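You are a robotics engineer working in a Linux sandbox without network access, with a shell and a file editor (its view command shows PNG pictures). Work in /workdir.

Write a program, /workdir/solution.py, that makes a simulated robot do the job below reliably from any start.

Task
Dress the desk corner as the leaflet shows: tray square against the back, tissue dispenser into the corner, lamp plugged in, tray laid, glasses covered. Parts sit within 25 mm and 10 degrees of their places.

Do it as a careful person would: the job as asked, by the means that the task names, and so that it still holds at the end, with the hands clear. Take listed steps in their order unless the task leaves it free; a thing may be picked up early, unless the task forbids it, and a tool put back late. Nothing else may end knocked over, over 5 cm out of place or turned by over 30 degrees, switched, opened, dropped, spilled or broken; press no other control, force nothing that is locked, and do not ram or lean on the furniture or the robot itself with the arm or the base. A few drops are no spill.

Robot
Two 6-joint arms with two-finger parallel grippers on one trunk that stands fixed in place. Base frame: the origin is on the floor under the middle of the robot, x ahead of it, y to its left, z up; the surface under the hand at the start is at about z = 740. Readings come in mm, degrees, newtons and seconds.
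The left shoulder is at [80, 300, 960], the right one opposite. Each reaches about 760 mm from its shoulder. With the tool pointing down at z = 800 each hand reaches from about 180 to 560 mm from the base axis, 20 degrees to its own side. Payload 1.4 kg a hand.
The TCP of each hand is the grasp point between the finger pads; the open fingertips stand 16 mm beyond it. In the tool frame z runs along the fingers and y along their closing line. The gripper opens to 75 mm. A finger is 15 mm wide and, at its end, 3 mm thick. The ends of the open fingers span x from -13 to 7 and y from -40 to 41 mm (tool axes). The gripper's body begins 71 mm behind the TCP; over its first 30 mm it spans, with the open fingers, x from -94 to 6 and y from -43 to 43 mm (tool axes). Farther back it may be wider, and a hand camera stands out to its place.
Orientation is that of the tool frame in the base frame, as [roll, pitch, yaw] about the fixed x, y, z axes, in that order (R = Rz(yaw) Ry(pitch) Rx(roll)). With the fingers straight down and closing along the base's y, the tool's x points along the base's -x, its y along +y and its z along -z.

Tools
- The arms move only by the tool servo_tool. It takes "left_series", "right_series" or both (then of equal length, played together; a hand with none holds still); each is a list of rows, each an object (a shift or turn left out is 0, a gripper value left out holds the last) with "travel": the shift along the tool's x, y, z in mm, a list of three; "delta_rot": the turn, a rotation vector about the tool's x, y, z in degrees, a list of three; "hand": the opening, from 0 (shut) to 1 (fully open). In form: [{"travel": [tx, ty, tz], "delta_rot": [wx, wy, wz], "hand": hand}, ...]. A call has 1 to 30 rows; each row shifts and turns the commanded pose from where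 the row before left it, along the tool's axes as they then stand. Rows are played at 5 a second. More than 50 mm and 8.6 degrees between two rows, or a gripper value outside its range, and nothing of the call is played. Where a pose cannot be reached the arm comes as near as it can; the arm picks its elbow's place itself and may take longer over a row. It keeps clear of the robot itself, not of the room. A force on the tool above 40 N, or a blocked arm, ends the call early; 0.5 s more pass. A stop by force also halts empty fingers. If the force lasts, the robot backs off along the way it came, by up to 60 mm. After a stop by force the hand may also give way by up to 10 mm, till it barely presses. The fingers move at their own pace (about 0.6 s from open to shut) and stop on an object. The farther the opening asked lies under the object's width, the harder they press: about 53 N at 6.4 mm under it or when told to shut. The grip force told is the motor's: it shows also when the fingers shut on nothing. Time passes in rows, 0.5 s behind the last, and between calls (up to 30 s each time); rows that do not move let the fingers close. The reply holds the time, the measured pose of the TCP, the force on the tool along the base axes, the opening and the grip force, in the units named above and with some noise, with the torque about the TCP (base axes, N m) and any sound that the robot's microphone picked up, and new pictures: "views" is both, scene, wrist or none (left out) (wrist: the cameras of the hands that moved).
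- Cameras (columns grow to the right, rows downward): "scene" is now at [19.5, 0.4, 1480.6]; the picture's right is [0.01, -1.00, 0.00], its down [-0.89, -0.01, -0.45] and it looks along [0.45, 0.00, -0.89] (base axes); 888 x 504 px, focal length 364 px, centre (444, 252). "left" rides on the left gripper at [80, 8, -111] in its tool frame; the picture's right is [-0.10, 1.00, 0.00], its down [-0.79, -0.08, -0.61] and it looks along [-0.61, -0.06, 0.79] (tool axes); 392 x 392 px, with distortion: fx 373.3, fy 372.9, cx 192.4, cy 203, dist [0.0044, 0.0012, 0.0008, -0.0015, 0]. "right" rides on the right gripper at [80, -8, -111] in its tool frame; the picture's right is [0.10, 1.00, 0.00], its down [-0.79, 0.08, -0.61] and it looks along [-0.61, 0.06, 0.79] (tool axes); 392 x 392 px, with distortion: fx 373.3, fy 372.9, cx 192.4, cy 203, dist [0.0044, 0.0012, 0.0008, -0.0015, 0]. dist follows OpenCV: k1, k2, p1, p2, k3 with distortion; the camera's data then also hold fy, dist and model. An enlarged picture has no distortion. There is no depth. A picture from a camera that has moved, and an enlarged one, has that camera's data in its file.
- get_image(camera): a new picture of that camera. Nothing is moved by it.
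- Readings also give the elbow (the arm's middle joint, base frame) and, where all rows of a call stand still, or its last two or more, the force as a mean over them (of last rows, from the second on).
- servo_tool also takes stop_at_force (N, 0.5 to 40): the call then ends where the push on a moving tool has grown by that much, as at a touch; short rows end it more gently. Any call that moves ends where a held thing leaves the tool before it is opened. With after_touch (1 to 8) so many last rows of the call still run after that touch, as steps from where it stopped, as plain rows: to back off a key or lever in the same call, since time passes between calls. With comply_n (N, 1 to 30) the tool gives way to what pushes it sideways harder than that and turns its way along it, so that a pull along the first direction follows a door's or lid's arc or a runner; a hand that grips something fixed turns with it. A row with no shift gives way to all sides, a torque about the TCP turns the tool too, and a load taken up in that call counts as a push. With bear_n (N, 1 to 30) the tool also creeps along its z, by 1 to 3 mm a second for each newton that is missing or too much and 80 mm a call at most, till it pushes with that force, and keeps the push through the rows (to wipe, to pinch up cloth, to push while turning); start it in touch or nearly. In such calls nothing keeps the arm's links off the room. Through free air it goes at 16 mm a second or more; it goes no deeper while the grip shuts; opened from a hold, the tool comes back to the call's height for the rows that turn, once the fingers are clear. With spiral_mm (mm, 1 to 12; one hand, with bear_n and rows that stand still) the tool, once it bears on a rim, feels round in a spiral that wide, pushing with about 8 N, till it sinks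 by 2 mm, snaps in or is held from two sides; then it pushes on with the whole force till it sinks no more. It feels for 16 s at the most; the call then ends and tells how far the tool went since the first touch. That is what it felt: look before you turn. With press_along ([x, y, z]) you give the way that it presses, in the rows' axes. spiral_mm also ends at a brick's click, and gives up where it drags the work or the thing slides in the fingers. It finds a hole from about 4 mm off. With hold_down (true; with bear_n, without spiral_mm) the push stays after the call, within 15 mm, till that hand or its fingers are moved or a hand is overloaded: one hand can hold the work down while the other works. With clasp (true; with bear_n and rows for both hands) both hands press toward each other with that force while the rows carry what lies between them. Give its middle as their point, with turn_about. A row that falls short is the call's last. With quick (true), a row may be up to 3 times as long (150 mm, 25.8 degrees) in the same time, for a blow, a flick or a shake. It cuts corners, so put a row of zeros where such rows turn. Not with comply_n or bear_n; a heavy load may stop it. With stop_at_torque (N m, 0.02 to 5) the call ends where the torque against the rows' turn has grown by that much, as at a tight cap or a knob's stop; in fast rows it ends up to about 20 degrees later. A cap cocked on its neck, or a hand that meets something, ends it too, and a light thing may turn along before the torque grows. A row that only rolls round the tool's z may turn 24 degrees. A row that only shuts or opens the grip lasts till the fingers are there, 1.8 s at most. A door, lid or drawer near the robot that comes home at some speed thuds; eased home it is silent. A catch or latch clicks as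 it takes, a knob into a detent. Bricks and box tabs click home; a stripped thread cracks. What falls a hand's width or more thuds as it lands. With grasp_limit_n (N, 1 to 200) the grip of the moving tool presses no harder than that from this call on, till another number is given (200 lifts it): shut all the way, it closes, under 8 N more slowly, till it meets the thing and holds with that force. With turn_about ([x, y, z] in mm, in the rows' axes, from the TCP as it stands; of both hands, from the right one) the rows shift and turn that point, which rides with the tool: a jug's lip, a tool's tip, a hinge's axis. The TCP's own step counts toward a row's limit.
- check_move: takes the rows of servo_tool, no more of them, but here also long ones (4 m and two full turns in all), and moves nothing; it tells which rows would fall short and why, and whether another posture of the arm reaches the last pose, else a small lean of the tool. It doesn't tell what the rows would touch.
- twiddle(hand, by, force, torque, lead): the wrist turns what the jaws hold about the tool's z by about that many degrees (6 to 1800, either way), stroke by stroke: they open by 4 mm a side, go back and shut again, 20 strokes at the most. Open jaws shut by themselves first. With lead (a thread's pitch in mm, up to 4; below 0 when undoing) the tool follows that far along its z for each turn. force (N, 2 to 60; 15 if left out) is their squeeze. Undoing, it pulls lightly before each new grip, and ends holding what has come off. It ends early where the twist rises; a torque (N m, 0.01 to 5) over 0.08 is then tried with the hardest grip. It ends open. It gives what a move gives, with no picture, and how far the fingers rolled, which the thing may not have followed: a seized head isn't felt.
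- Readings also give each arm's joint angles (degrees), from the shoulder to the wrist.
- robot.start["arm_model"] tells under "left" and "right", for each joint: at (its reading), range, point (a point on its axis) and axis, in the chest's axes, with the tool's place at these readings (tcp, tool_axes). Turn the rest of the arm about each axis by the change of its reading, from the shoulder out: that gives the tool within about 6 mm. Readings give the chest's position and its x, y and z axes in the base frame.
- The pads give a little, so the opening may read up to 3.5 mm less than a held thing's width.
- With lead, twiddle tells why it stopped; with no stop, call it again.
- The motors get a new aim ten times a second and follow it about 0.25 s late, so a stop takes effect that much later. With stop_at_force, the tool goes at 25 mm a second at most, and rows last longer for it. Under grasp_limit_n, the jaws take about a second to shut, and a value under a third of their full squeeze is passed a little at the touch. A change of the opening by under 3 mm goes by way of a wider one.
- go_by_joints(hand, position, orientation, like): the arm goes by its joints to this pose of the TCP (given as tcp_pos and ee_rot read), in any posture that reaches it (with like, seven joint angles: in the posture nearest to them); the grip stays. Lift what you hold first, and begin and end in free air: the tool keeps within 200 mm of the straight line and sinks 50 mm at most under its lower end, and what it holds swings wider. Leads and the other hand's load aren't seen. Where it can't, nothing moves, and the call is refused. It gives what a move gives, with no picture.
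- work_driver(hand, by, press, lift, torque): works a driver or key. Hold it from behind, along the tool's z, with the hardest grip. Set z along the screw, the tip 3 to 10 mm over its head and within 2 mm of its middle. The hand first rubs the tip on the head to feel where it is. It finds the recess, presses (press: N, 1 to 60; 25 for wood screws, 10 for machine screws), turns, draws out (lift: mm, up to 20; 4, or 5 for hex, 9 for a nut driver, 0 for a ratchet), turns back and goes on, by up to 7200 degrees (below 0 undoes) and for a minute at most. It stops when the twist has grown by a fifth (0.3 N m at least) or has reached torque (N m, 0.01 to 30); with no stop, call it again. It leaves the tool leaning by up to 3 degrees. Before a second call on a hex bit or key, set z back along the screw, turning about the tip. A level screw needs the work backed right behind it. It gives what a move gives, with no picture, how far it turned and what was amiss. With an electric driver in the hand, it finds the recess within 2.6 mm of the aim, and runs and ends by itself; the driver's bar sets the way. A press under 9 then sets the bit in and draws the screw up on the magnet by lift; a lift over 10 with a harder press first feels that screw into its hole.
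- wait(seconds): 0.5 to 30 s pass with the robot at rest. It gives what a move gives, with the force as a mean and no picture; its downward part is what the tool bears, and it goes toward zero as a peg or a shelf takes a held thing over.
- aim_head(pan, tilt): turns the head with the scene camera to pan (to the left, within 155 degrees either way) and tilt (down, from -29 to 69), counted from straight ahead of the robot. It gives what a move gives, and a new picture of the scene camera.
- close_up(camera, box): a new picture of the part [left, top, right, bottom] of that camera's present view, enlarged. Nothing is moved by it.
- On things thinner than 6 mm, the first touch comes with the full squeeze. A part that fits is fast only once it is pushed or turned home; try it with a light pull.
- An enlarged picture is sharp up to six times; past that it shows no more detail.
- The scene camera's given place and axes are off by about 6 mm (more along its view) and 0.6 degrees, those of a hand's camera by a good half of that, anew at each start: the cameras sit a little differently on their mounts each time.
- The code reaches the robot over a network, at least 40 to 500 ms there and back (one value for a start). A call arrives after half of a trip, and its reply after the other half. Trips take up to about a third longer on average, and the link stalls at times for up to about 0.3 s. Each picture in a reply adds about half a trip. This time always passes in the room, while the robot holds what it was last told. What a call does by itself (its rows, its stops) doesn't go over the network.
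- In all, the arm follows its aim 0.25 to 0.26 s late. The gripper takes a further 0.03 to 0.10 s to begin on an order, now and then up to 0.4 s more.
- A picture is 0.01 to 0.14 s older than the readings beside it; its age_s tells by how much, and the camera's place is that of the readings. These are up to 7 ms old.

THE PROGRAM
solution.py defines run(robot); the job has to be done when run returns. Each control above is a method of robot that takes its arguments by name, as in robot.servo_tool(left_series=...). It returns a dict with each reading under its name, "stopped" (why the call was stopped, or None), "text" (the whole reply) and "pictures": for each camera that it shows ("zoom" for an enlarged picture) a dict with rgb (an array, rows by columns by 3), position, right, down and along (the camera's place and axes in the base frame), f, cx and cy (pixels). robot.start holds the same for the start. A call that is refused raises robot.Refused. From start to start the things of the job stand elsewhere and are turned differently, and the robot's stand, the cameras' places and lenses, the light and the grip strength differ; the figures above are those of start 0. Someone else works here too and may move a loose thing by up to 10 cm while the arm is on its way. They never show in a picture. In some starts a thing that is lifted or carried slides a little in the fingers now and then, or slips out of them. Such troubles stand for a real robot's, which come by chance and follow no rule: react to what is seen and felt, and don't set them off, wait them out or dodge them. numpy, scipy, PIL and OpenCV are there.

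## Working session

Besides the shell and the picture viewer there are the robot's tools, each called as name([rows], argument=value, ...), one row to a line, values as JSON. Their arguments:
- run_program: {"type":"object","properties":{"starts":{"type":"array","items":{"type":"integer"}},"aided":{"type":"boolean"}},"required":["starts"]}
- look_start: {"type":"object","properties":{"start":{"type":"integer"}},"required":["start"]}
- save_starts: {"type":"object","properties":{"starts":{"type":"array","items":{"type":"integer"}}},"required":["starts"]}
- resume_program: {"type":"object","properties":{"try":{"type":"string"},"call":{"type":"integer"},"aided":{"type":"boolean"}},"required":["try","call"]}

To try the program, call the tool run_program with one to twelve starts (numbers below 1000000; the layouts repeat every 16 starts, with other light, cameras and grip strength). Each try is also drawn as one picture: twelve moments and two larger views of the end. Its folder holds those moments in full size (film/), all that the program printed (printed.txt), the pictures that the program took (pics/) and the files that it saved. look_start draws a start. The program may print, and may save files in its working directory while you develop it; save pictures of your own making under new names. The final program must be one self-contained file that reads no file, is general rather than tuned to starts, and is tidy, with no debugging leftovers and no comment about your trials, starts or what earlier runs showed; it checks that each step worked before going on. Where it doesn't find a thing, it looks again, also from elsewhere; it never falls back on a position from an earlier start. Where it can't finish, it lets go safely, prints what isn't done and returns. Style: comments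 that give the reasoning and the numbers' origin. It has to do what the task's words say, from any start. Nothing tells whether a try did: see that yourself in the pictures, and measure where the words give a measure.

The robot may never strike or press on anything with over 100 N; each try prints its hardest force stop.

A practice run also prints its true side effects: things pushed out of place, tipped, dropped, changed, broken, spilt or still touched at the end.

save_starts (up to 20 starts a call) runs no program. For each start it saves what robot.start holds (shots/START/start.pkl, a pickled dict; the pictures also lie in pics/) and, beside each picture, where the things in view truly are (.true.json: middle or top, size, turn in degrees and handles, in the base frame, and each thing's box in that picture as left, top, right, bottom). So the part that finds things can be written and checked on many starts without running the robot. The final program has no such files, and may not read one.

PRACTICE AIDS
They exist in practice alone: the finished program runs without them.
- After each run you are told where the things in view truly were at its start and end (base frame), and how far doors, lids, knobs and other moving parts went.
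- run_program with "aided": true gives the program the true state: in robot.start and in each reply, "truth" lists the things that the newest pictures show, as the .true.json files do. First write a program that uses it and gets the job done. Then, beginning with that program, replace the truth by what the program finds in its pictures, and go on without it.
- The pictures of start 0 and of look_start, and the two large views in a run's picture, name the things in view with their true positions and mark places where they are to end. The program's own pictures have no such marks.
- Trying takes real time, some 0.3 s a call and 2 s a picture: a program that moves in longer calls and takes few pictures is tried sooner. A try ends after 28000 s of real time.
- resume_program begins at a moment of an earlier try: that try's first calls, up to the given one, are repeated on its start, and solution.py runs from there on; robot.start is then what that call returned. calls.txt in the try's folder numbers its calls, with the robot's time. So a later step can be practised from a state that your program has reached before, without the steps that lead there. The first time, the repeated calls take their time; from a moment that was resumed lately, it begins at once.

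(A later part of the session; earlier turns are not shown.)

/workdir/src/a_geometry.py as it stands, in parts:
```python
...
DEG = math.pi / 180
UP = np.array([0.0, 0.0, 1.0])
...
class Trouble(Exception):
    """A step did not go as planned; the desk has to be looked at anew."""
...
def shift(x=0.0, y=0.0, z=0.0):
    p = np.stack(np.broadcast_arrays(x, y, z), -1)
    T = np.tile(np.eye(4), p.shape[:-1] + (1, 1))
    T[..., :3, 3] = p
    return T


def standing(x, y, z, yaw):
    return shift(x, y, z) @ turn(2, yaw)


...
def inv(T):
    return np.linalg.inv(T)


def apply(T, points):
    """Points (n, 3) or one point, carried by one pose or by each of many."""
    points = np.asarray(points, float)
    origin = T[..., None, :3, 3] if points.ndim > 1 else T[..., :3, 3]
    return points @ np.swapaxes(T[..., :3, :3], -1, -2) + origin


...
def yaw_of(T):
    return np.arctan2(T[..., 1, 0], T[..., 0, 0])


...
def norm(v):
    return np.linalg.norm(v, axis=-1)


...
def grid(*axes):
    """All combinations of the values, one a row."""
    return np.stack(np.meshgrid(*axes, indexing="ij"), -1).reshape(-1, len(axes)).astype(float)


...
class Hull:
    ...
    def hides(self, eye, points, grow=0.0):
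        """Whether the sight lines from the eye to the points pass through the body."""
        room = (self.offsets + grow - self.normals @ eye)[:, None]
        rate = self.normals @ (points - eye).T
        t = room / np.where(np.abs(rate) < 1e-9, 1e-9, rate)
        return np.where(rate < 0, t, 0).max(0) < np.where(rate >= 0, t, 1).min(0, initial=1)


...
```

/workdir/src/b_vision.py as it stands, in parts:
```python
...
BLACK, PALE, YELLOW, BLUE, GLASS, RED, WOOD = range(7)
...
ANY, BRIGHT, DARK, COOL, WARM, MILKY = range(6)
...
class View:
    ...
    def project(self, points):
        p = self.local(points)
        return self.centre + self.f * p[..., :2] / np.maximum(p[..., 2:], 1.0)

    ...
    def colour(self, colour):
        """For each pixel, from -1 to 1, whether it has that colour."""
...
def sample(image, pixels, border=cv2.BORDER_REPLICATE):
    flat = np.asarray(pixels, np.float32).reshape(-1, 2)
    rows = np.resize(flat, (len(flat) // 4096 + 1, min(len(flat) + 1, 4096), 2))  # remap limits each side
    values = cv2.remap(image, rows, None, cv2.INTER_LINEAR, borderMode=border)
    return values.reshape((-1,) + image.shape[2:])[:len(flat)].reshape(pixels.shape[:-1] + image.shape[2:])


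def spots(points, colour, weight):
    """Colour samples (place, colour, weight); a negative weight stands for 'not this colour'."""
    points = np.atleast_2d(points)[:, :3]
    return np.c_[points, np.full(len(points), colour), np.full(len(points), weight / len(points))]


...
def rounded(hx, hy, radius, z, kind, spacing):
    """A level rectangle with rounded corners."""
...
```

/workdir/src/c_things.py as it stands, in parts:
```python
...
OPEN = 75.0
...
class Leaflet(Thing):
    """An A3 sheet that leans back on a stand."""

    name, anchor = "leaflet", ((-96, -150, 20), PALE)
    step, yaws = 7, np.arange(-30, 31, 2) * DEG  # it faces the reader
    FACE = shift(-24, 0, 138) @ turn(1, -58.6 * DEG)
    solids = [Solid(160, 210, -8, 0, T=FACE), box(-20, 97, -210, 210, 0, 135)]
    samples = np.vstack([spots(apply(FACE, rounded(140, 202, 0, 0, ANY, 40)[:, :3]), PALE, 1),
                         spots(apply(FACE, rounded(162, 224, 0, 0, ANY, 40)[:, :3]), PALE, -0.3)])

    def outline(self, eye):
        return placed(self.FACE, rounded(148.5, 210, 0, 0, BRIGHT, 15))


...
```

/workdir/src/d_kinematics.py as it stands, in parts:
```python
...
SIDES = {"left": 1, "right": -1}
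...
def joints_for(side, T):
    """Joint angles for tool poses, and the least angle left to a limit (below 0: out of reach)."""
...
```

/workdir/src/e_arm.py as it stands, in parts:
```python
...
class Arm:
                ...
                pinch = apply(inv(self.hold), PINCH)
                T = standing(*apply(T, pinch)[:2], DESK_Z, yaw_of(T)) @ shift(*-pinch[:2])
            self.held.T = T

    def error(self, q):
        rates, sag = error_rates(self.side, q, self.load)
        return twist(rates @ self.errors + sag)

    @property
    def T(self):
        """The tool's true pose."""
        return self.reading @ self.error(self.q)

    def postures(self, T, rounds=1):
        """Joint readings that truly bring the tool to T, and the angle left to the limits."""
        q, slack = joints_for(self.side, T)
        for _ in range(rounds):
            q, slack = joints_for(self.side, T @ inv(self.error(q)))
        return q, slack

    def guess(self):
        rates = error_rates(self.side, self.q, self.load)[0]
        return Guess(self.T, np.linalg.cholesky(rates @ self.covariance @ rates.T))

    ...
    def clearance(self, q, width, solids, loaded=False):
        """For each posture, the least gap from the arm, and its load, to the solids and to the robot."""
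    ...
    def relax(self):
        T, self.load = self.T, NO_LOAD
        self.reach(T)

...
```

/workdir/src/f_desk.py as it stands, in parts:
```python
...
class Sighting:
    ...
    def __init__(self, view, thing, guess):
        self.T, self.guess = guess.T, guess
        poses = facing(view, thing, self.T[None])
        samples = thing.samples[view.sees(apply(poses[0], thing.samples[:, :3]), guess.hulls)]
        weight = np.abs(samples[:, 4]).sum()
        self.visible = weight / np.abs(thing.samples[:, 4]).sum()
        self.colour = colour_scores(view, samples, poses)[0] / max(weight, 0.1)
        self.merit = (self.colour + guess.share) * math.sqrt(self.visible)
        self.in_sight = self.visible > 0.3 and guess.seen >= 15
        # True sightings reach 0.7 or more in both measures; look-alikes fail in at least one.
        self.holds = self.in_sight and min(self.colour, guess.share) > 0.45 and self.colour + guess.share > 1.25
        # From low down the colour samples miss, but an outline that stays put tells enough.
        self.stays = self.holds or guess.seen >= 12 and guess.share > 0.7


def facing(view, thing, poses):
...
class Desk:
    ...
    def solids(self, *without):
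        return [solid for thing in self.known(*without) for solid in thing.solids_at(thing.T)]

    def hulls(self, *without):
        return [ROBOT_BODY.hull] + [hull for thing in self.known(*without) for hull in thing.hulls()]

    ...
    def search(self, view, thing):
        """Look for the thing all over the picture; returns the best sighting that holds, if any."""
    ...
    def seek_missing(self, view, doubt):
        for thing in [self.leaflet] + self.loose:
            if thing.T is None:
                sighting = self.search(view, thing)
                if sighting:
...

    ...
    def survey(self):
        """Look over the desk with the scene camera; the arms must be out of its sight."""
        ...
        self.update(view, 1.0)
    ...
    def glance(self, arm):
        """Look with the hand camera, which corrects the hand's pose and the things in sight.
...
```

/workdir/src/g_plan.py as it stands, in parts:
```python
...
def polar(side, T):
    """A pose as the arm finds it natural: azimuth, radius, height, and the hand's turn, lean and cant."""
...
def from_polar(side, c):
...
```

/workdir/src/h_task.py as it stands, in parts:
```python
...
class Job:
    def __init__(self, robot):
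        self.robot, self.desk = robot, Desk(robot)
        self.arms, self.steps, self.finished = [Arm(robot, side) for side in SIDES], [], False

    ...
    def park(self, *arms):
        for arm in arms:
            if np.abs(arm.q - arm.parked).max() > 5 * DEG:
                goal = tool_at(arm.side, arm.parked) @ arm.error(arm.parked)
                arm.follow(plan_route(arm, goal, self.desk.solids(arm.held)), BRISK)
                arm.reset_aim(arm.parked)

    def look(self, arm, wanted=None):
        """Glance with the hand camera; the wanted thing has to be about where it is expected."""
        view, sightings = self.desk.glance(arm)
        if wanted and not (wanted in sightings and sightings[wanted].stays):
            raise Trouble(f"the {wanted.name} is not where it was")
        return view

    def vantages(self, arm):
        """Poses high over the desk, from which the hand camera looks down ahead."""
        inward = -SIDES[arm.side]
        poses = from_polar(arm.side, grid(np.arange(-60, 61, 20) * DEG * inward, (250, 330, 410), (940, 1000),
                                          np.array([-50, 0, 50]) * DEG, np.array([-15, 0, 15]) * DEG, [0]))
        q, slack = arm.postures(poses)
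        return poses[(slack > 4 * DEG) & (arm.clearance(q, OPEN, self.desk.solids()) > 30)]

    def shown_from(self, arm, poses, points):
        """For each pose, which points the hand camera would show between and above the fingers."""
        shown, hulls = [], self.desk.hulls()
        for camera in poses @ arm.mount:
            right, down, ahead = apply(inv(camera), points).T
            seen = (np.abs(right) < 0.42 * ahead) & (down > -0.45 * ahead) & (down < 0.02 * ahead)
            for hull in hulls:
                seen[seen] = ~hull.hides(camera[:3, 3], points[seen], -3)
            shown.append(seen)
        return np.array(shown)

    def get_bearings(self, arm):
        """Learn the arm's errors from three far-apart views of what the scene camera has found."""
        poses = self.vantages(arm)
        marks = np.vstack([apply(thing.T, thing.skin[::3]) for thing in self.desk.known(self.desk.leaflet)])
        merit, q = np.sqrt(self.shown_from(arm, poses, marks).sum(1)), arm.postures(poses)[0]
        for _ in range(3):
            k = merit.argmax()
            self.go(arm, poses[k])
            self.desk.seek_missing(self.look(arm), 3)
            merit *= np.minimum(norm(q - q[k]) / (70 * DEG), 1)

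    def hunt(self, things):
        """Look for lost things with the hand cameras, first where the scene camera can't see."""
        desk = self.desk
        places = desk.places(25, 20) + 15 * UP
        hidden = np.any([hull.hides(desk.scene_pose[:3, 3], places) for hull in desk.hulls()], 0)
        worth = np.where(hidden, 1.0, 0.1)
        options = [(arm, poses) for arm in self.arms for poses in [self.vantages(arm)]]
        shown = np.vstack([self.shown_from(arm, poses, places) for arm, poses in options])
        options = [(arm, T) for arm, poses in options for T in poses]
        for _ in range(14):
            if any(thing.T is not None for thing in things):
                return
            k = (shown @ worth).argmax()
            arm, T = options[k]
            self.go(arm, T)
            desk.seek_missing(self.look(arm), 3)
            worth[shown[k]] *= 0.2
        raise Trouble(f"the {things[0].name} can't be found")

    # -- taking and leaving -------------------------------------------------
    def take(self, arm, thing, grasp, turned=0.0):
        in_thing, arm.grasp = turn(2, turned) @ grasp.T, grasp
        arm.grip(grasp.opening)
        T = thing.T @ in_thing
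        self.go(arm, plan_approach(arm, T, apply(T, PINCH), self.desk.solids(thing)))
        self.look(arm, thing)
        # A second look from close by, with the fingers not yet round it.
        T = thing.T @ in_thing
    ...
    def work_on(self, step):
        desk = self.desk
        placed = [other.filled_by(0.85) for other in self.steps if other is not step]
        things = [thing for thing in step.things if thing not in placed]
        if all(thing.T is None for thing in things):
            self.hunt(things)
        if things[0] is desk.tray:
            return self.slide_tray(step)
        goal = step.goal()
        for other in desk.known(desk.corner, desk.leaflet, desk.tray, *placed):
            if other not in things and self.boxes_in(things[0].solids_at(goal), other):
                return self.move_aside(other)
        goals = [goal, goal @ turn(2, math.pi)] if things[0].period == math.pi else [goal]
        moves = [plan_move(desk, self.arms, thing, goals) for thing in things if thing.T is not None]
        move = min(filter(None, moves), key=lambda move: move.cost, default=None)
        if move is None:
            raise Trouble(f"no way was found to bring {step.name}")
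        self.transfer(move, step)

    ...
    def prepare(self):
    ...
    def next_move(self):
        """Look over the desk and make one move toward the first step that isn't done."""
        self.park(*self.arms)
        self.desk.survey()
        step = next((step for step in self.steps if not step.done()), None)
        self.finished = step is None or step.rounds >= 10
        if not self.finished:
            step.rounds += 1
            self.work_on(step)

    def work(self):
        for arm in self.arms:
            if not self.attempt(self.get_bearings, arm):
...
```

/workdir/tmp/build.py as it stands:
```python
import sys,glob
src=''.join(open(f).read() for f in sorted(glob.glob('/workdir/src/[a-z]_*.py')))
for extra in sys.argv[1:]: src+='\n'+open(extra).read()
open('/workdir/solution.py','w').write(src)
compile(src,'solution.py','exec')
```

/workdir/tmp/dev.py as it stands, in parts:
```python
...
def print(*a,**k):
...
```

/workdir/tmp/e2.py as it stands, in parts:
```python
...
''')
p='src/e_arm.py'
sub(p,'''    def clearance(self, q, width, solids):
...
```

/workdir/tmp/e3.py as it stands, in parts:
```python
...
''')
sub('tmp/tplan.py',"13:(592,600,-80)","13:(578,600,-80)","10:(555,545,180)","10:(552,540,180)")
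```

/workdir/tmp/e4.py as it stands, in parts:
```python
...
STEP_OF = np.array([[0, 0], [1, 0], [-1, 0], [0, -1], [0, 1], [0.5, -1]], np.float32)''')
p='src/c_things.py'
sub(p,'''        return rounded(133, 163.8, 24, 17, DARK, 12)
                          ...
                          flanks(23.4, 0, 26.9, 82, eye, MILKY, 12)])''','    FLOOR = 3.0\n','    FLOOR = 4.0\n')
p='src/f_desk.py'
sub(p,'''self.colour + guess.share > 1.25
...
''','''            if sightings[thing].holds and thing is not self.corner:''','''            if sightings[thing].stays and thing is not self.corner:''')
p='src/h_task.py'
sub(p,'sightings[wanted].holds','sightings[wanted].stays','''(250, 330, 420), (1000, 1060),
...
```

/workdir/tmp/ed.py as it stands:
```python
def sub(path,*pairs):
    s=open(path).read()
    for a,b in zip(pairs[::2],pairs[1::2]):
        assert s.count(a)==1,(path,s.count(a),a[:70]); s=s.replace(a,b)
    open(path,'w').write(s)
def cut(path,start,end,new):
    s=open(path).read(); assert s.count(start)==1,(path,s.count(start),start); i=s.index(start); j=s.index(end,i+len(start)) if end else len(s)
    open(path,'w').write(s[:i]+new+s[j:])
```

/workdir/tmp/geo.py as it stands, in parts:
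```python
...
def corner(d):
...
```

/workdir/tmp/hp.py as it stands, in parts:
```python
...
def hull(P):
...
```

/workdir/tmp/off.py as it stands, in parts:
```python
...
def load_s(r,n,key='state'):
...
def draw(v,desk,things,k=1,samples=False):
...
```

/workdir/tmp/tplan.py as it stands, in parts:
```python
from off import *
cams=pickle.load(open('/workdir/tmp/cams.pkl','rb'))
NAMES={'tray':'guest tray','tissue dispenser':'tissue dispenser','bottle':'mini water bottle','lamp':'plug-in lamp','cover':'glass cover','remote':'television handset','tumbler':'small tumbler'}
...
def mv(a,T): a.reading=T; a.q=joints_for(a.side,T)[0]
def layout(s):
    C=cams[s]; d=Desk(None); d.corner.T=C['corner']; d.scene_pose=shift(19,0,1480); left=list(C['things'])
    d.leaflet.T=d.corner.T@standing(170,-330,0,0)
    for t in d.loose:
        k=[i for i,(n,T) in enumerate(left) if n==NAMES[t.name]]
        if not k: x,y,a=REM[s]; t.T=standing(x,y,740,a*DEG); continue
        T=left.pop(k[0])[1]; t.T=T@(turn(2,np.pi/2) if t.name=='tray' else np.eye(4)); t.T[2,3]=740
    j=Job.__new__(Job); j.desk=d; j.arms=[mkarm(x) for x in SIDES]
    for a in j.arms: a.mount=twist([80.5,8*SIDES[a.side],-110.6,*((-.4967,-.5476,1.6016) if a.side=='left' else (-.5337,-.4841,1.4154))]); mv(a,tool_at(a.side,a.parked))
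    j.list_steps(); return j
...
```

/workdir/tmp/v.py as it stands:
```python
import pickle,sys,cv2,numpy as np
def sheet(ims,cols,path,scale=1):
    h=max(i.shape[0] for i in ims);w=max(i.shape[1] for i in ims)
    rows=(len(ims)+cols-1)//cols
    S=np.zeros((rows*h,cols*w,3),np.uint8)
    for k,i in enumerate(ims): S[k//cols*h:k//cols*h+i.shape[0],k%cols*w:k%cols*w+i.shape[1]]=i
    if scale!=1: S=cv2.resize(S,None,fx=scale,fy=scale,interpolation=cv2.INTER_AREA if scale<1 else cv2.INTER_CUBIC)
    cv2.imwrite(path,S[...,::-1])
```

View /workdir/tmp/a.png

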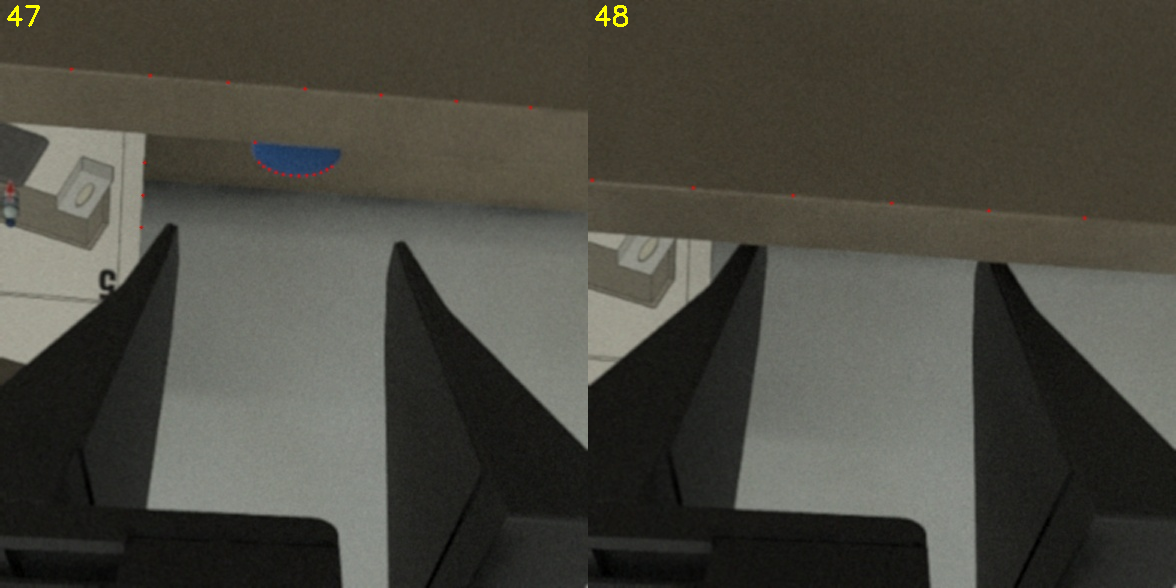

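```bash
cd /workdir/tmp; cat > q.py <<'E'
from off import *
RUN={0:'021_start0',3:'022_start3',1:'022_start1',2:'022_start2',5:'022_start5',6:'022_start6'}
ims=[]
S0=Desk.sighting
for s in range(16):
    r=RUN.get(s,'024_start%d'%s); f=sorted(glob.glob('/workdir/runs/%s/s[0-9]*.pkl'%r))[0]
    d,v,G=load_s(r,int(f[-7:-4]),'after'); was=d.leaflet.T; d.leaflet.T=None; L=[]
    def sg(self,*a): S=S0(self,*a); L.append(S); return S
    Desk.sighting=sg
    found=d.search(v,d.leaflet); S=max(L,key=lambda s:s.merit,default=None)
    if S is None: print(s,'none'); ims.append(v.rgb[50:550,850:1500]); continue
    d.leaflet.T=S.T
    print(s,was is not None,found is not None,(inv(d.corner.T)@S.T)[:2,3],'%.0f col %.2f share %.2f vis %.2f'%(yaw_of(S.T)/DEG,S.colour,S.guess.share,S.visible),sample(v.shade,v.project(apply(S.T,d.leaflet.anchor[0])[None]))*100-v.wood*100)
    if s in (0,2,4,5): ims.append(draw(v,d,[d.leaflet],1,True)[50:550,850:1500])
sheet(ims[:6],3,'/workdir/tmp/a.png',1)
E
python3 q.py
```

```text
0 False False [ 435.5 -352.9] 8 col 0.58 share 0.35 vis 0.95 [[ -1.5 -14.8  -1.6]]
1 True True [ 220.9 -387.7] -1 col 0.48 share 0.94 vis 0.91 [[ 18.  -12.7  -1.4]]
2 False False [ 438.6 -429. ] -2 col 0.59 share 0.34 vis 0.93 [[ -4.5 -14.4  -1.6]]
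3 True True [ 170.  -402.7] 15 col 0.49 share 0.87 vis 0.93 [[ 36.  -14.   -1.5]]
4 False False [ 293.4 -426.3] -6 col 0.62 share 0.23 vis 0.95 [[ 63.6 -13.2  -1.2]]
5 False False [ 393.6 -427.4] 16 col 0.67 share 0.13 vis 0.93 [[ 59.9 -12.7  -1.4]]
6 True True [ 167.7 -395. ] -8 col 0.48 share 0.89 vis 0.88 [[-11.9 -13.7  -2.1]]
7 True True [ 173.3 -393.8] 2 col 0.49 share 0.94 vis 0.91 [[ 24.8 -14.2  -1.6]]
8 False False [ 443.1 -420.2] -9 col 0.65 share 0.18 vis 0.95 [[ 65.8 -12.5  -1. ]]
9 True True [ 182.3 -345.5] 4 col 0.51 share 0.98 vis 0.91 [[ 38.9 -13.   -1.2]]
10 True True [ 182.2 -408.5] -11 col 0.51 share 0.96 vis 0.92 [[ 13.  -12.9  -1.4]]
11 True True [ 165.1 -419.4] -4 col 0.51 share 0.96 vis 0.94 [[ 33.  -12.5  -1. ]]
12 True True [ 176.9 -384.5] -13 col 0.51 share 0.95 vis 0.91 [[ 11.4 -12.8  -1.4]]
13 False False [ 287.1 -389.7] 8 col 0.56 share 0.35 vis 0.99 [[ 64.9 -11.7  -0.8]]
14 False False [ 260.2 -388.2] 2 col 0.58 share 0.37 vis 0.98 [[ 65.2 -12.2  -1. ]]
15 True True [ 217.8 -364.9] 5 col 0.46 share 0.98 vis 0.91 [[ 12.7 -12.2  -0.9]]
```

View /workdir/tmp/a.png

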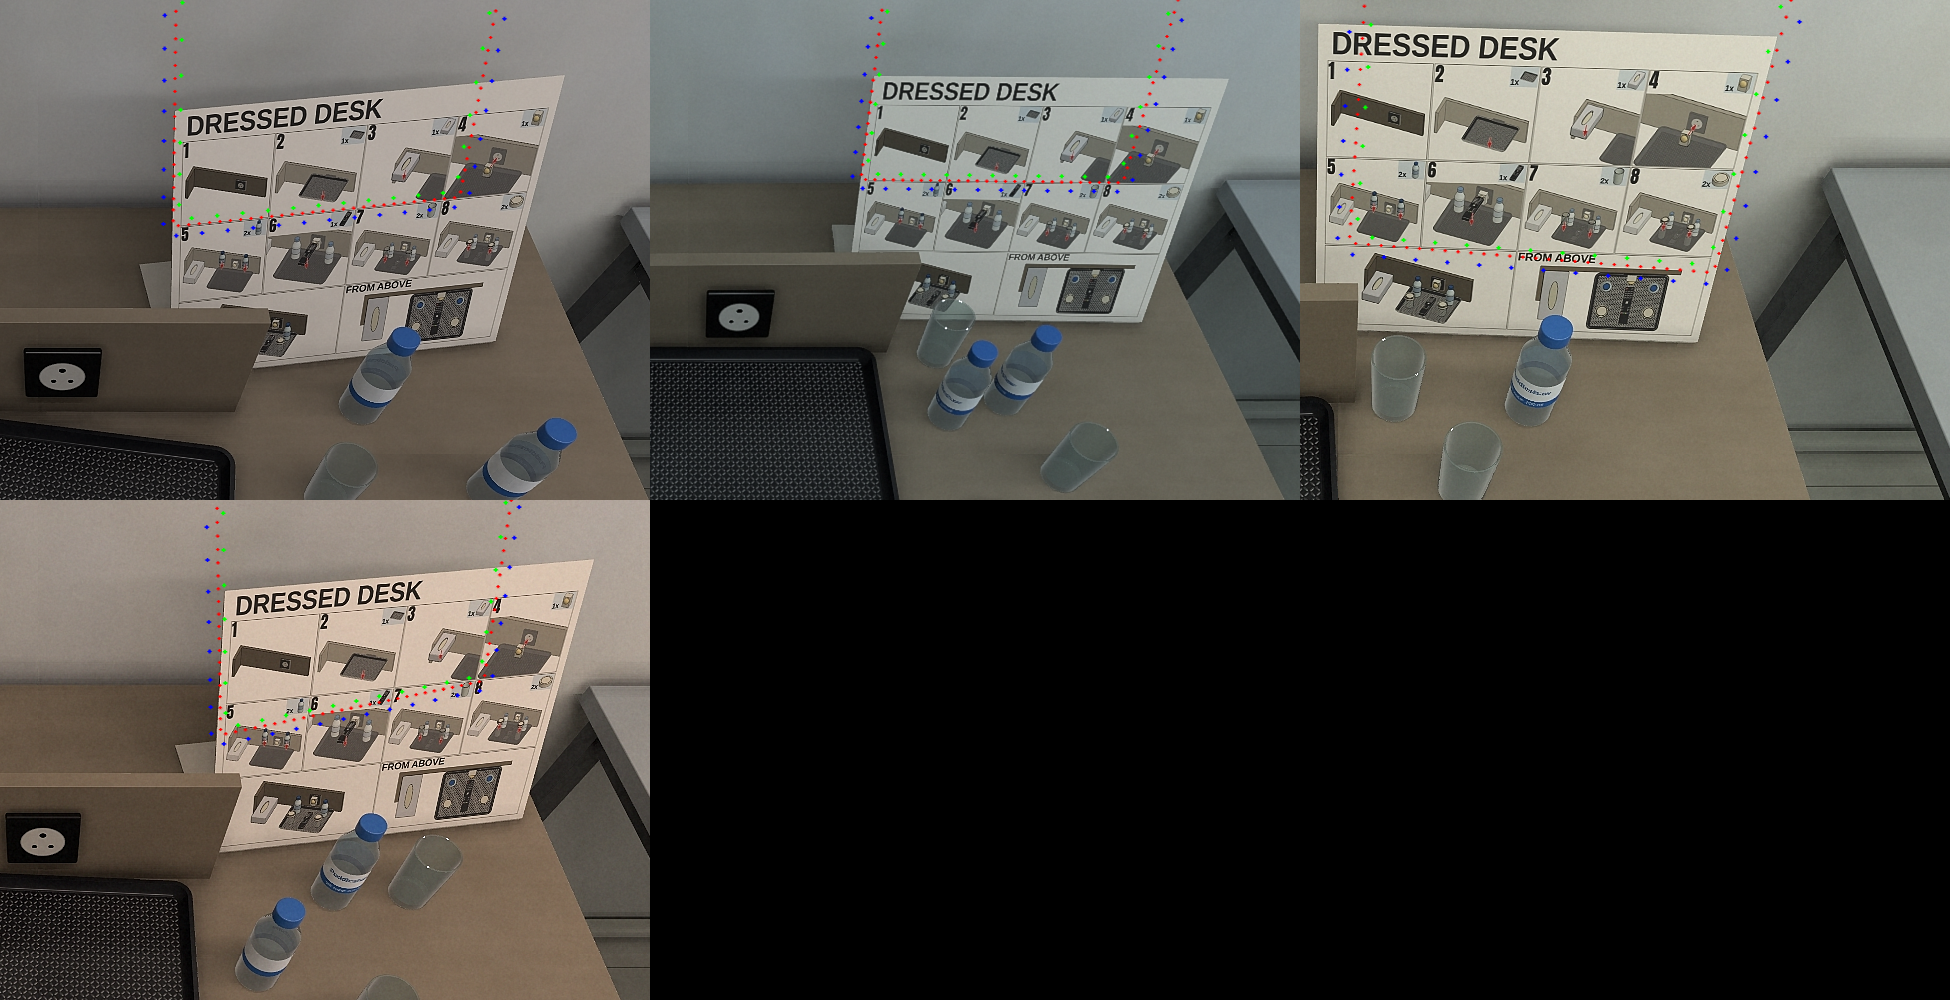

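```bash
cd /workdir/tmp; cat > q2.py <<'E'
from off import *
d,v,G=load_s('024_start9',int(sorted(glob.glob('/workdir/runs/024_start9/s[0-9]*.pkl'))[0][-7:-4]),'after')
T=d.leaflet.T@Leaflet.FACE
xs,ys=np.arange(170,-171,-.5),np.arange(230,-231,-.5)
P=grid(xs,ys,[0]); u=v.project(apply(T,P)).reshape(len(xs),len(ys),2).astype(np.float32)
im=cv2.remap(v.rgb,u,None,cv2.INTER_LINEAR); c=cv2.remap(v.colour(PALE),u,None,cv2.INTER_LINEAR)
c=np.dstack([((c+1)*127).astype(np.uint8)]*3)
for m in (im,c):
    for x in range(-150,151,50): cv2.putText(m,str(x),(0,int((170-x)*2)),0,.5,(255,0,0),1)
    for y in range(-200,201,50): cv2.putText(m,str(y),(int((230-y)*2),15),0,.5,(255,0,0),1)
cv2.imwrite('/workdir/tmp/a.png',np.hstack([im,c])[...,::-1])
E
python3 q2.py
```

```text
(no output)
```

View /workdir/tmp/a.png

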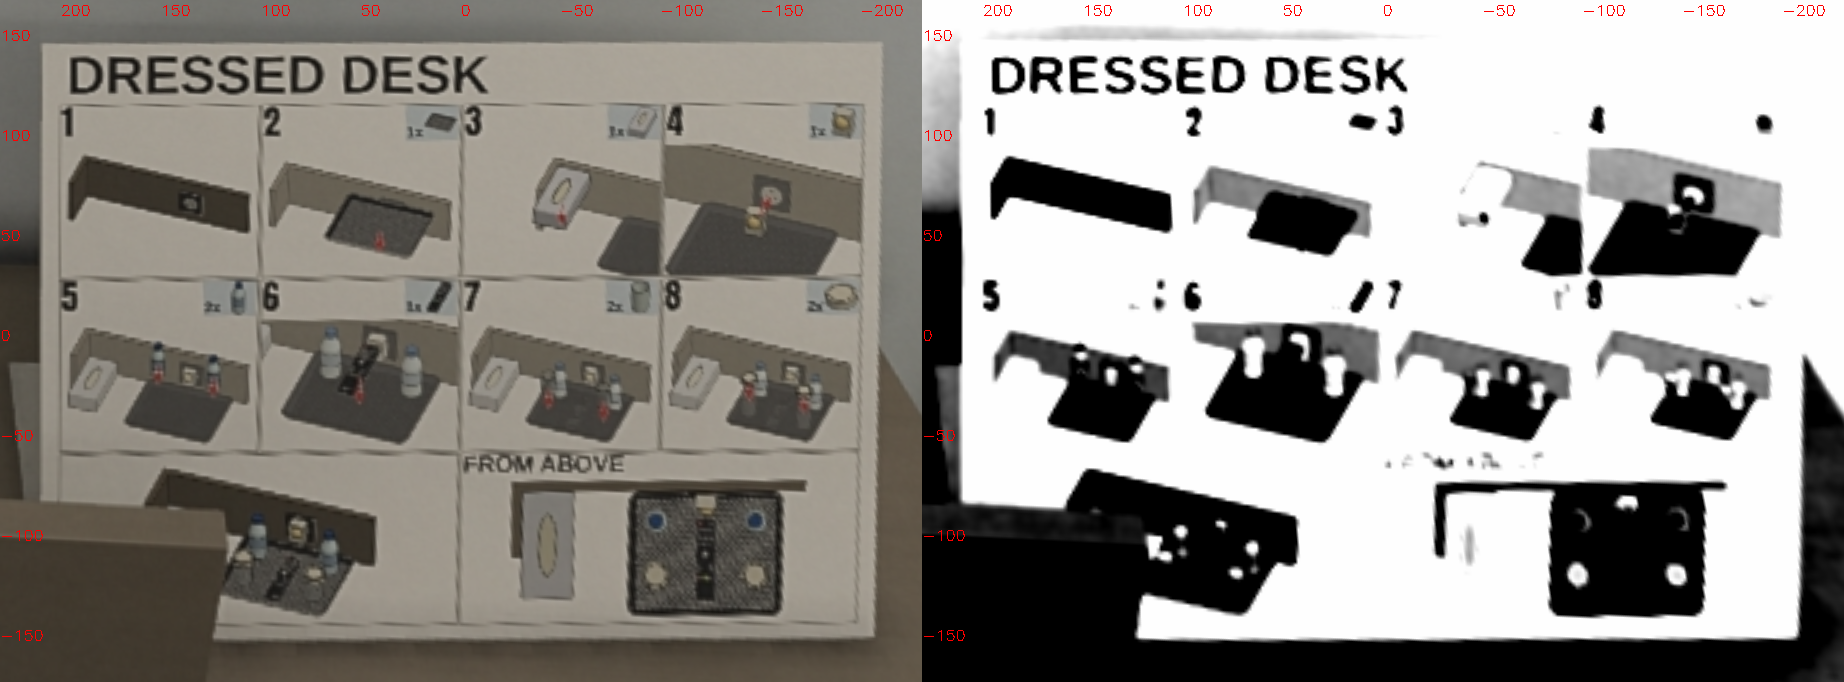

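```bash
cd /workdir; cat > tmp/p.py <<'E'
from ed import *
sub('src/c_things.py','((-96, -150, 20), PALE)','((-96, -190, 20), PALE)',
"""                         spots(apply(FACE, rounded(162, 224, 0, 0, ANY, 40)[:, :3]), PALE, -0.3)])""",
"""                         spots(grid([-115], range(-200, 201, 40), [0]), WOOD, 0.7),  # the wall behind is pale too
                         spots(apply(FACE, grid((-140, -115), (-224, 224), [0])), PALE, -0.3)])""")
E
PYTHONPATH=tmp python3 tmp/p.py; cd tmp; python3 q.py
```

```text
0 False True [ 174.8 -329.4] 8 col 0.73 share 0.91 vis 0.68 [[ 61.2 -11.9  -1.4]]
1 True True [ 220.9 -387.7] -1 col 0.79 share 0.94 vis 0.79 [[ 56.8 -11.7  -1.2]]
2 False True [ 148.9 -366.7] -1 col 0.75 share 0.91 vis 0.68 [[ 58.5 -11.9  -1. ]]
3 True True [ 170.  -402.7] 15 col 0.80 share 0.87 vis 0.83 [[ 59.2 -13.1  -0.6]]
4 False True [ 181.9 -381.9] -3 col 0.78 share 0.93 vis 0.79 [[ 58.1 -12.9  -1.1]]
5 False True [ 162.  -408.6] 8 col 0.78 share 0.93 vis 0.77 [[ 57.9 -12.3  -1.2]]
6 True True [ 167.7 -395. ] -8 col 0.77 share 0.89 vis 0.77 [[ 56.5 -12.4  -1.2]]
7 True True [ 173.3 -393.8] 2 col 0.79 share 0.94 vis 0.82 [[ 57.  -12.3  -1.1]]
8 False True [ 199.2 -376.3] 5 col 0.72 share 0.79 vis 0.79 [[ 59.4 -12.1  -1.1]]
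9 True True [ 182.3 -345.5] 4 col 0.80 share 0.98 vis 0.82 [[ 59.1 -11.8  -1.2]]
10 True True [ 182.2 -408.5] -11 col 0.78 share 0.96 vis 0.83 [[ 57.1 -12.1  -1.4]]
11 True True [ 165.  -419.4] -4 col 0.78 share 0.96 vis 0.83 [[ 57.2 -11.4  -1.1]]
12 True True [ 177.  -384.5] -13 col 0.78 share 0.95 vis 0.83 [[ 56.6 -12.   -1.1]]
13 False True [ 182.6 -349.2] 8 col 0.76 share 0.92 vis 0.81 [[ 60.3 -11.8  -0.8]]
14 False True [ 159.9 -328.9] 2 col 0.72 share 0.94 vis 0.68 [[ 59.1 -11.4  -1.2]]
15 True True [ 217.8 -364.9] 5 col 0.79 share 0.98 vis 0.82 [[ 55.8 -12.1  -1. ]]
```

```bash
cd /workdir; cat > tmp/p.py <<'E'
from ed import *
cut('src/h_task.py','    def look(self, arm, wanted=None):','    def shown_from','''    def look(self, arm, wanted=None):
        """Glance with the hand camera; unless a board hides it, the wanted thing has to be where expected."""
        view, sightings = self.desk.glance(arm)
        if wanted in sightings and sightings[wanted].gone:
            raise Trouble(f"the {wanted.name} is not where it was")
        return view

    def vantages(self, arm, radii, turns, cants):
        """Poses high over the desk, from which the hand camera looks down."""
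        choices = grid(range(-60, 61, 20), radii, (950, 1010), turns, (-15, 0, 15, 30), cants)
        poses = from_polar(arm.side, choices * (DEG, 1, 1, DEG, DEG, DEG))
        poses = poses[joints_for(arm.side, poses)[1] > 0]
        q, slack = arm.postures(poses)
        return poses[(slack > 4 * DEG) & (arm.clearance(q, OPEN, self.desk.solids()) > 30)]

''')
sub('src/h_task.py','poses = self.vantages(arm)\n','poses = self.vantages(arm, (250, 330, 410), (-50, 0, 50), [0])\n')
cut('src/h_task.py','    def hunt(self, things):','    # -- taking','''    def hunt(self):
        """Look for lost things with the hand cameras, first where the scene camera can't see."""
        desk = self.desk
        places = desk.places(25, 20) + 15 * UP
        places = places[norm(np.c_[places[:, 0] - 60, np.abs(places[:, 1]) - 300]) < 700]  # the arms' reach
        worth = np.where(np.any([hull.hides(desk.scene_pose[:3, 3], places) for hull in desk.hulls()], 0), 1, 0.03)
        # Only a hand that is turned or canted brings its camera far enough to see down behind the boards.
        poses = [self.vantages(arm, (300, 400, 470, 530), (-100, -60, 0, 60, 100), (-25, 0, 25)) for arm in self.arms]
        shown = np.vstack([self.shown_from(arm, own, places) for arm, own in zip(self.arms, poses)])
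        options = [(arm, T) for arm, own in zip(self.arms, poses) for T in own]
        for _ in range(14):
            if all(thing.T is not None for thing in desk.loose):
                return
            k = (shown @ worth * [1 if arm.is_parked else 1.5 for arm, _ in options]).argmax()
            arm, T = options[k]
            self.go(arm, T)
            desk.seek_missing(self.look(arm), 5)
            worth[shown[k]] *= 0.1

''')
sub('src/h_task.py','''            if np.abs(arm.q - arm.parked).max() > 5 * DEG:
                goal''','''            if not arm.is_parked:
                goal''','''        if np.abs(arm.q - arm.parked).max() > 5 * DEG:
            arm.relax()''','''        if not arm.is_parked:
            arm.relax()''',
'''        if all(thing.T is None for thing in things):
            self.hunt(things)
''','''        if all(thing.T is None for thing in things):
            raise Trouble(f"{step.name} can't be found")
''',
'''        if not self.finished:
            step.rounds += 1
''','''        if not self.finished:
            step.rounds += 1
            if self.hunts < 5 and any(thing.T is None for thing in self.desk.loose):  # lest a load is set on it
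                self.hunts += 1
                self.hunt()
''',
'self.arms, self.steps, self.finished = [Arm(robot, side) for side in SIDES], [], False','self.arms, self.steps, self.finished, self.hunts = [Arm(robot, side) for side in SIDES], [], False, 0')
sub('src/e_arm.py','''    def postures(self''','''    @property
    def is_parked(self):
        return np.abs(self.q - self.parked).max() < 5 * DEG

    def postures(self''')
sub('src/f_desk.py','''        self.stays = self.holds or guess.seen >= 12 and guess.share > 0.7
''','''        self.stays = self.holds or guess.seen >= 12 and guess.share > 0.7
        self.gone = not self.stays and guess.seen >= 12
''')
E
PYTHONPATH=tmp python3 tmp/p.py; cat > tmp/x4.py <<'E'
def _run(robot):
    job=Job(robot); job.prepare()
    for a in job.arms: job.get_bearings(a)
    job.park(*job.arms); job.desk.survey(); t=_tm.process_time()
    g=job.go
    def go(a,T):
        print('DEV go',a.side,polar(a.side,T)*(57,1,1,57,57,57),_tm.process_time()-t); g(a,T)
    job.go=go
    job.hunt(); print(job.desk.remote.T)
E
python3 tmp/build.py tmp/dev.py tmp/x4.py
```

```text
(no output)
```

run_program(starts=[4], aided=true)

```text
start 4: the program ran to its end; ended at 180 s after 70 calls; force stops 0; side effects: none; picture: runs/026_start4/film.png
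truly, at the start (base frame, mm): guest tray middle [369.0, 161.0, 749.0], turned -88.0 degrees; tissue dispenser middle [274.0, 507.0, 769.0], turned 172.0 degrees; mini water bottle middle [308.0, -186.0, 808.0], turned 62.0 degrees; small tumbler middle [509.0, -61.0, 781.0], turned -14.0 degrees; glass cover middle [241.0, -72.0, 748.0], turned -87.0 degrees; mini water bottle middle [503.0, -201.0, 808.0], turned -132.0 degrees; small tumbler middle [409.0, -125.0, 781.0], turned -47.0 degrees; glass cover middle [209.0, -188.0, 748.0], turned -4.0 degrees; plug-in lamp middle [350.0, 695.0, 771.0], turned -88.0 degrees; leaflet middle [691.0, -192.0, 873.0], turned -93.0 degrees
truly, at the end (base frame, mm): guest tray middle [369.0, 161.0, 749.0], turned -88.0 degrees; tissue dispenser middle [274.0, 507.0, 769.0], turned 172.0 degrees; mini water bottle middle [308.0, -186.0, 808.0], turned 62.0 degrees; small tumbler middle [509.0, -61.0, 781.0], turned -14.0 degrees; glass cover middle [241.0, -72.0, 748.0], turned -87.0 degrees; mini water bottle middle [503.0, -201.0, 808.0], turned -132.0 degrees; small tumbler middle [409.0, -125.0, 781.0], turned -47.0 degrees; glass cover middle [209.0, -188.0, 748.0], turned -4.0 degrees; television handset middle [573.0, 388.0, 749.0], turned -165.0 degrees; plug-in lamp middle [350.0, 695.0, 771.0], turned -88.0 degrees; leaflet middle [691.0, -192.0, 873.0], turned -93.0 degrees
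[[  0.3   1.    0.  568.6]
 [ -1.    0.3   0.  387.9]
 [  0.    0.    1.  740. ]
 [  0.    0.    0.    1. ]]
calls 70 cpu 16
```

```bash
cd /workdir; tail -n +8 runs/026_start4/dev.txt | cut -c1-200; python3 tmp/sh.py 026_start4 8-22 x0.6
```

```text
#47 DEV go right [   0.   470.  1010.    99.5   29.8  -24.9] 3.3190812760000004
#50 g008 r [ 529. -298. 1010.] d [-2.3 -0.9  0.1] [ 0.  -0.   0.2] n443 sh0.91 u1.3 des:-0.3/0.7/1.0X tra:0.6/0.9/0.5(-1,-2,0,0d) tis:0.6/1.0/0.8(-1,-1,0,0d) bot:1.0/1.0/1.0(-1,-2,0) lam:0.6/0.9/0.6(-
#50 DEV go right [   0.   300.  1010.    99.5   29.8  -24.9] 3.710000217000001
#52 g009 r [ 361. -300. 1010.] d [-1.2  0.4  1.4] [-0.  -0.  -0.2] n615 sh0.89 u1.8 des:-0.2/0.6/0.5X tra:1.0/0.8/0.8(-1,-4,-0,0d) tis:0.6/1.0/1.0(-1,-0,0,0d) bot:0.9/1.0/1.0(-1,-2,1) lam:0.9/0.9/0.8(
#52 DEV go left [  59.7  400.  1010.   -99.5    0.    24.9] 4.175636020000001
#58 g010 l [ 259.  646. 1011.] d [0.1 1.  0. ] [-0.  -0.4 -0.5] n142 sh0.98 u1.4 des:0.0/1.0/0.0 tis:1.0/0.9/0.2(-1,-1,0,0d) lam:1.0/1.0/1.0(-0,-1,-0,0d tilt90)
#58 DEV go left [ -19.9  300.  1010.   -59.7   29.8    0. ] 4.621268710000001
#60 g011 l [ 341.  198. 1010.] d [-0.4  0.5 -0.2] [-0.1  0.1 -0. ] n473 sh0.80 u0.8 des:0.0/1.0/0.0 tra:1.0/0.9/0.3(-1,-2,-0,0d) bot:0.4/0.9/1.0(-1,-3,1) bot:0.4/1.0/1.0(-1,-3,1) cov:1.0/0.5/1.0(-0,-2
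#60 DEV go right [  19.9  300.  1010.    99.5   29.8  -24.9] 5.054707177000001
#66 g012 r [ 342. -199. 1011.] d [ 0.7  0.8 -0.4] [0.  0.1 0.1] n416 sh0.86 u1.1 des:-0.0/0.7/0.9 tra:0.9/0.8/0.7(-1,-2,-0,0d) tis:0.5/0.9/0.7(-0,0,0,0d) bot:1.0/1.0/0.7(-1,-3,1) lam:0.9/0.9/0.7(-1,-2
#66 DEV go right [ -39.8  400.  1010.    99.5   29.8  -24.9] 5.413277755000001
#68 g013 r [ 366. -557. 1009.] d [-0.3 -0.2  0.1] [ 0.1 -0.3  0.1] n101 sh0.97 u0.9 bot:0.8/1.0/0.9(-1,-3,1) tum:1.0/1.0/0.4(-1,-1,0)
#68 DEV go right [ 19.9 530.  950.   99.5  29.8 -24.9] 5.816352966
#70 g014 r [ 557. -118.  949.] d [1.1 0.4 0. ] [ 0.  -0.2 -0.3] n224 sh0.90 u1.6 des:-0.3/0.5/1.0X tra:0.8/1.0/0.3(-1,-1,-0,0d) tis:0.5/0.9/1.0(-1,0,0,0d) lam:-0.9/0.9/0.4(0,-1,-0,2d tilt90) tum:0.9/1
#70 [[  0.3   1.    0.  568.6]
 [ -1.    0.3   0.  387.9]
 [  0.    0.    1.  740. ]
 [  0.    0.    0.    1. ]]
#70 calls 70 cpu 16
```

View /workdir/tmp/a.png

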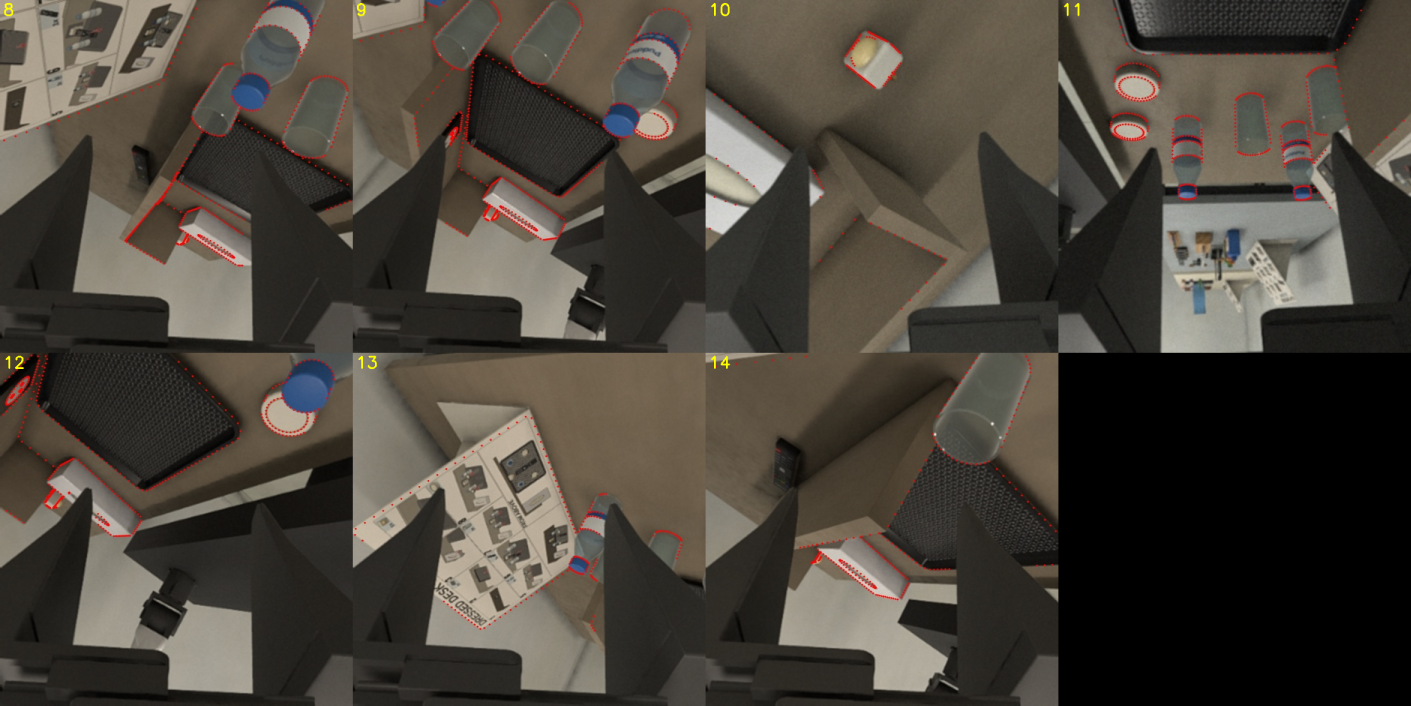

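```bash
cd /workdir/tmp; cat > q2.py <<'E'
from off import *
L=pickle.load(open('lays.pkl','rb'))
L[4][9]=standing(573,388,740,-75*DEG)
for s,(x,y,a) in {0:(175,-329,8),2:(149,-367,-1),4:(182,-382,-3),5:(162,-409,8),8:(199,-376,5),13:(183,-349,8),14:(160,-329,2)}.items(): L[s][1]=L[s][0]@standing(x,y,0,a*DEG)
pickle.dump(L,open('lays.pkl','wb'))
E
python3 q2.py; cd ..; cat > tmp/p.py <<'E'
from ed import *
cut('tmp/tplan.py',"cams=pickle","def mv(","LAYS=pickle.load(open('/workdir/tmp/lays.pkl','rb'))\n")
cut('tmp/tplan.py',"    C=cams[s]","    j=Job.__new__","""    d=Desk(None); d.scene_pose=shift(19,0,1480)
    for t,T in zip([d.corner,d.leaflet]+d.loose,LAYS[s] if isinstance(s,int) else s): t.T=T.copy()
""")
E
PYTHONPATH=tmp python3 tmp/p.py; cd tmp;  (python3 tplan.py 4 12 > p1.txt 2>&1 & python3 tplan.py 13 14 15 > p2.txt 2>&1; wait); cat p1.txt p2.txt
```

```text
4 12s L:tray[-129.   -3.] n31 c1 | L:tis g8 c4^40 | L:lam g13 c8^116 | L:bot g4 c1^52 | R:bot g5 c1^68 | !!no way was found to bring the remote | L:tum g4 c0^60 | R:tum g5 c1^50 | L:cov g2 c4^124 | R:cov g0 c4^128
12 14s R:tray[129.  -1.] n31 c0 | L:tis g8 c3^40 | L(334,507):lam g2 c13^39 | L:lam g13 c8^92 | R:bot g5 c1^53 | R:bot g4 c1^61 | L:rem g244 c5^227 | R:tum g3 c0^60 | R:tum g3 c0^49 | R:cov g4 c4^130 | R:cov g2 c3^126
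13 14s L:tray[   1. -160.] n31 c0 | L:tis g8 c4^42 | L:lam g13 c8^141 | L:bot g5 c1^60 | R:bot g4 c1^56 | L(375,654):rem g110 c29^59 | L:rem g12 c1^210 | R:tum g4 c0^71 | R:tum g2 c0^51 | L:cov g3 c4^125 | R:cov g1 c4^126
14 15s R:tray[129. -48.] n31 c2 | L:tis g3 c4^166 | L(330,504):lam g1 c13^40 | L:lam g13 c8^226 | R:bot g4 c1^54 | R:bot g4 c1^66 | L:rem g16 c1^240 | R:tum g2 c0^61 | R:tum g4 c0^58 | R:cov g2 c3^127 | R:cov g1 c4^128
15 12s L:tray[-129.   -1.] n31 c0 | L:tis g2 c3^46 | L:lam g13 c9^96 | R:bot g6 c1^57 | R:bot g4 c1^59 | L:rem g20 c2^214 | R:tum g4 c0^121 | R:tum g3 c0^51 | R:cov g4 c4^131 | R:cov g2 c3^127
```

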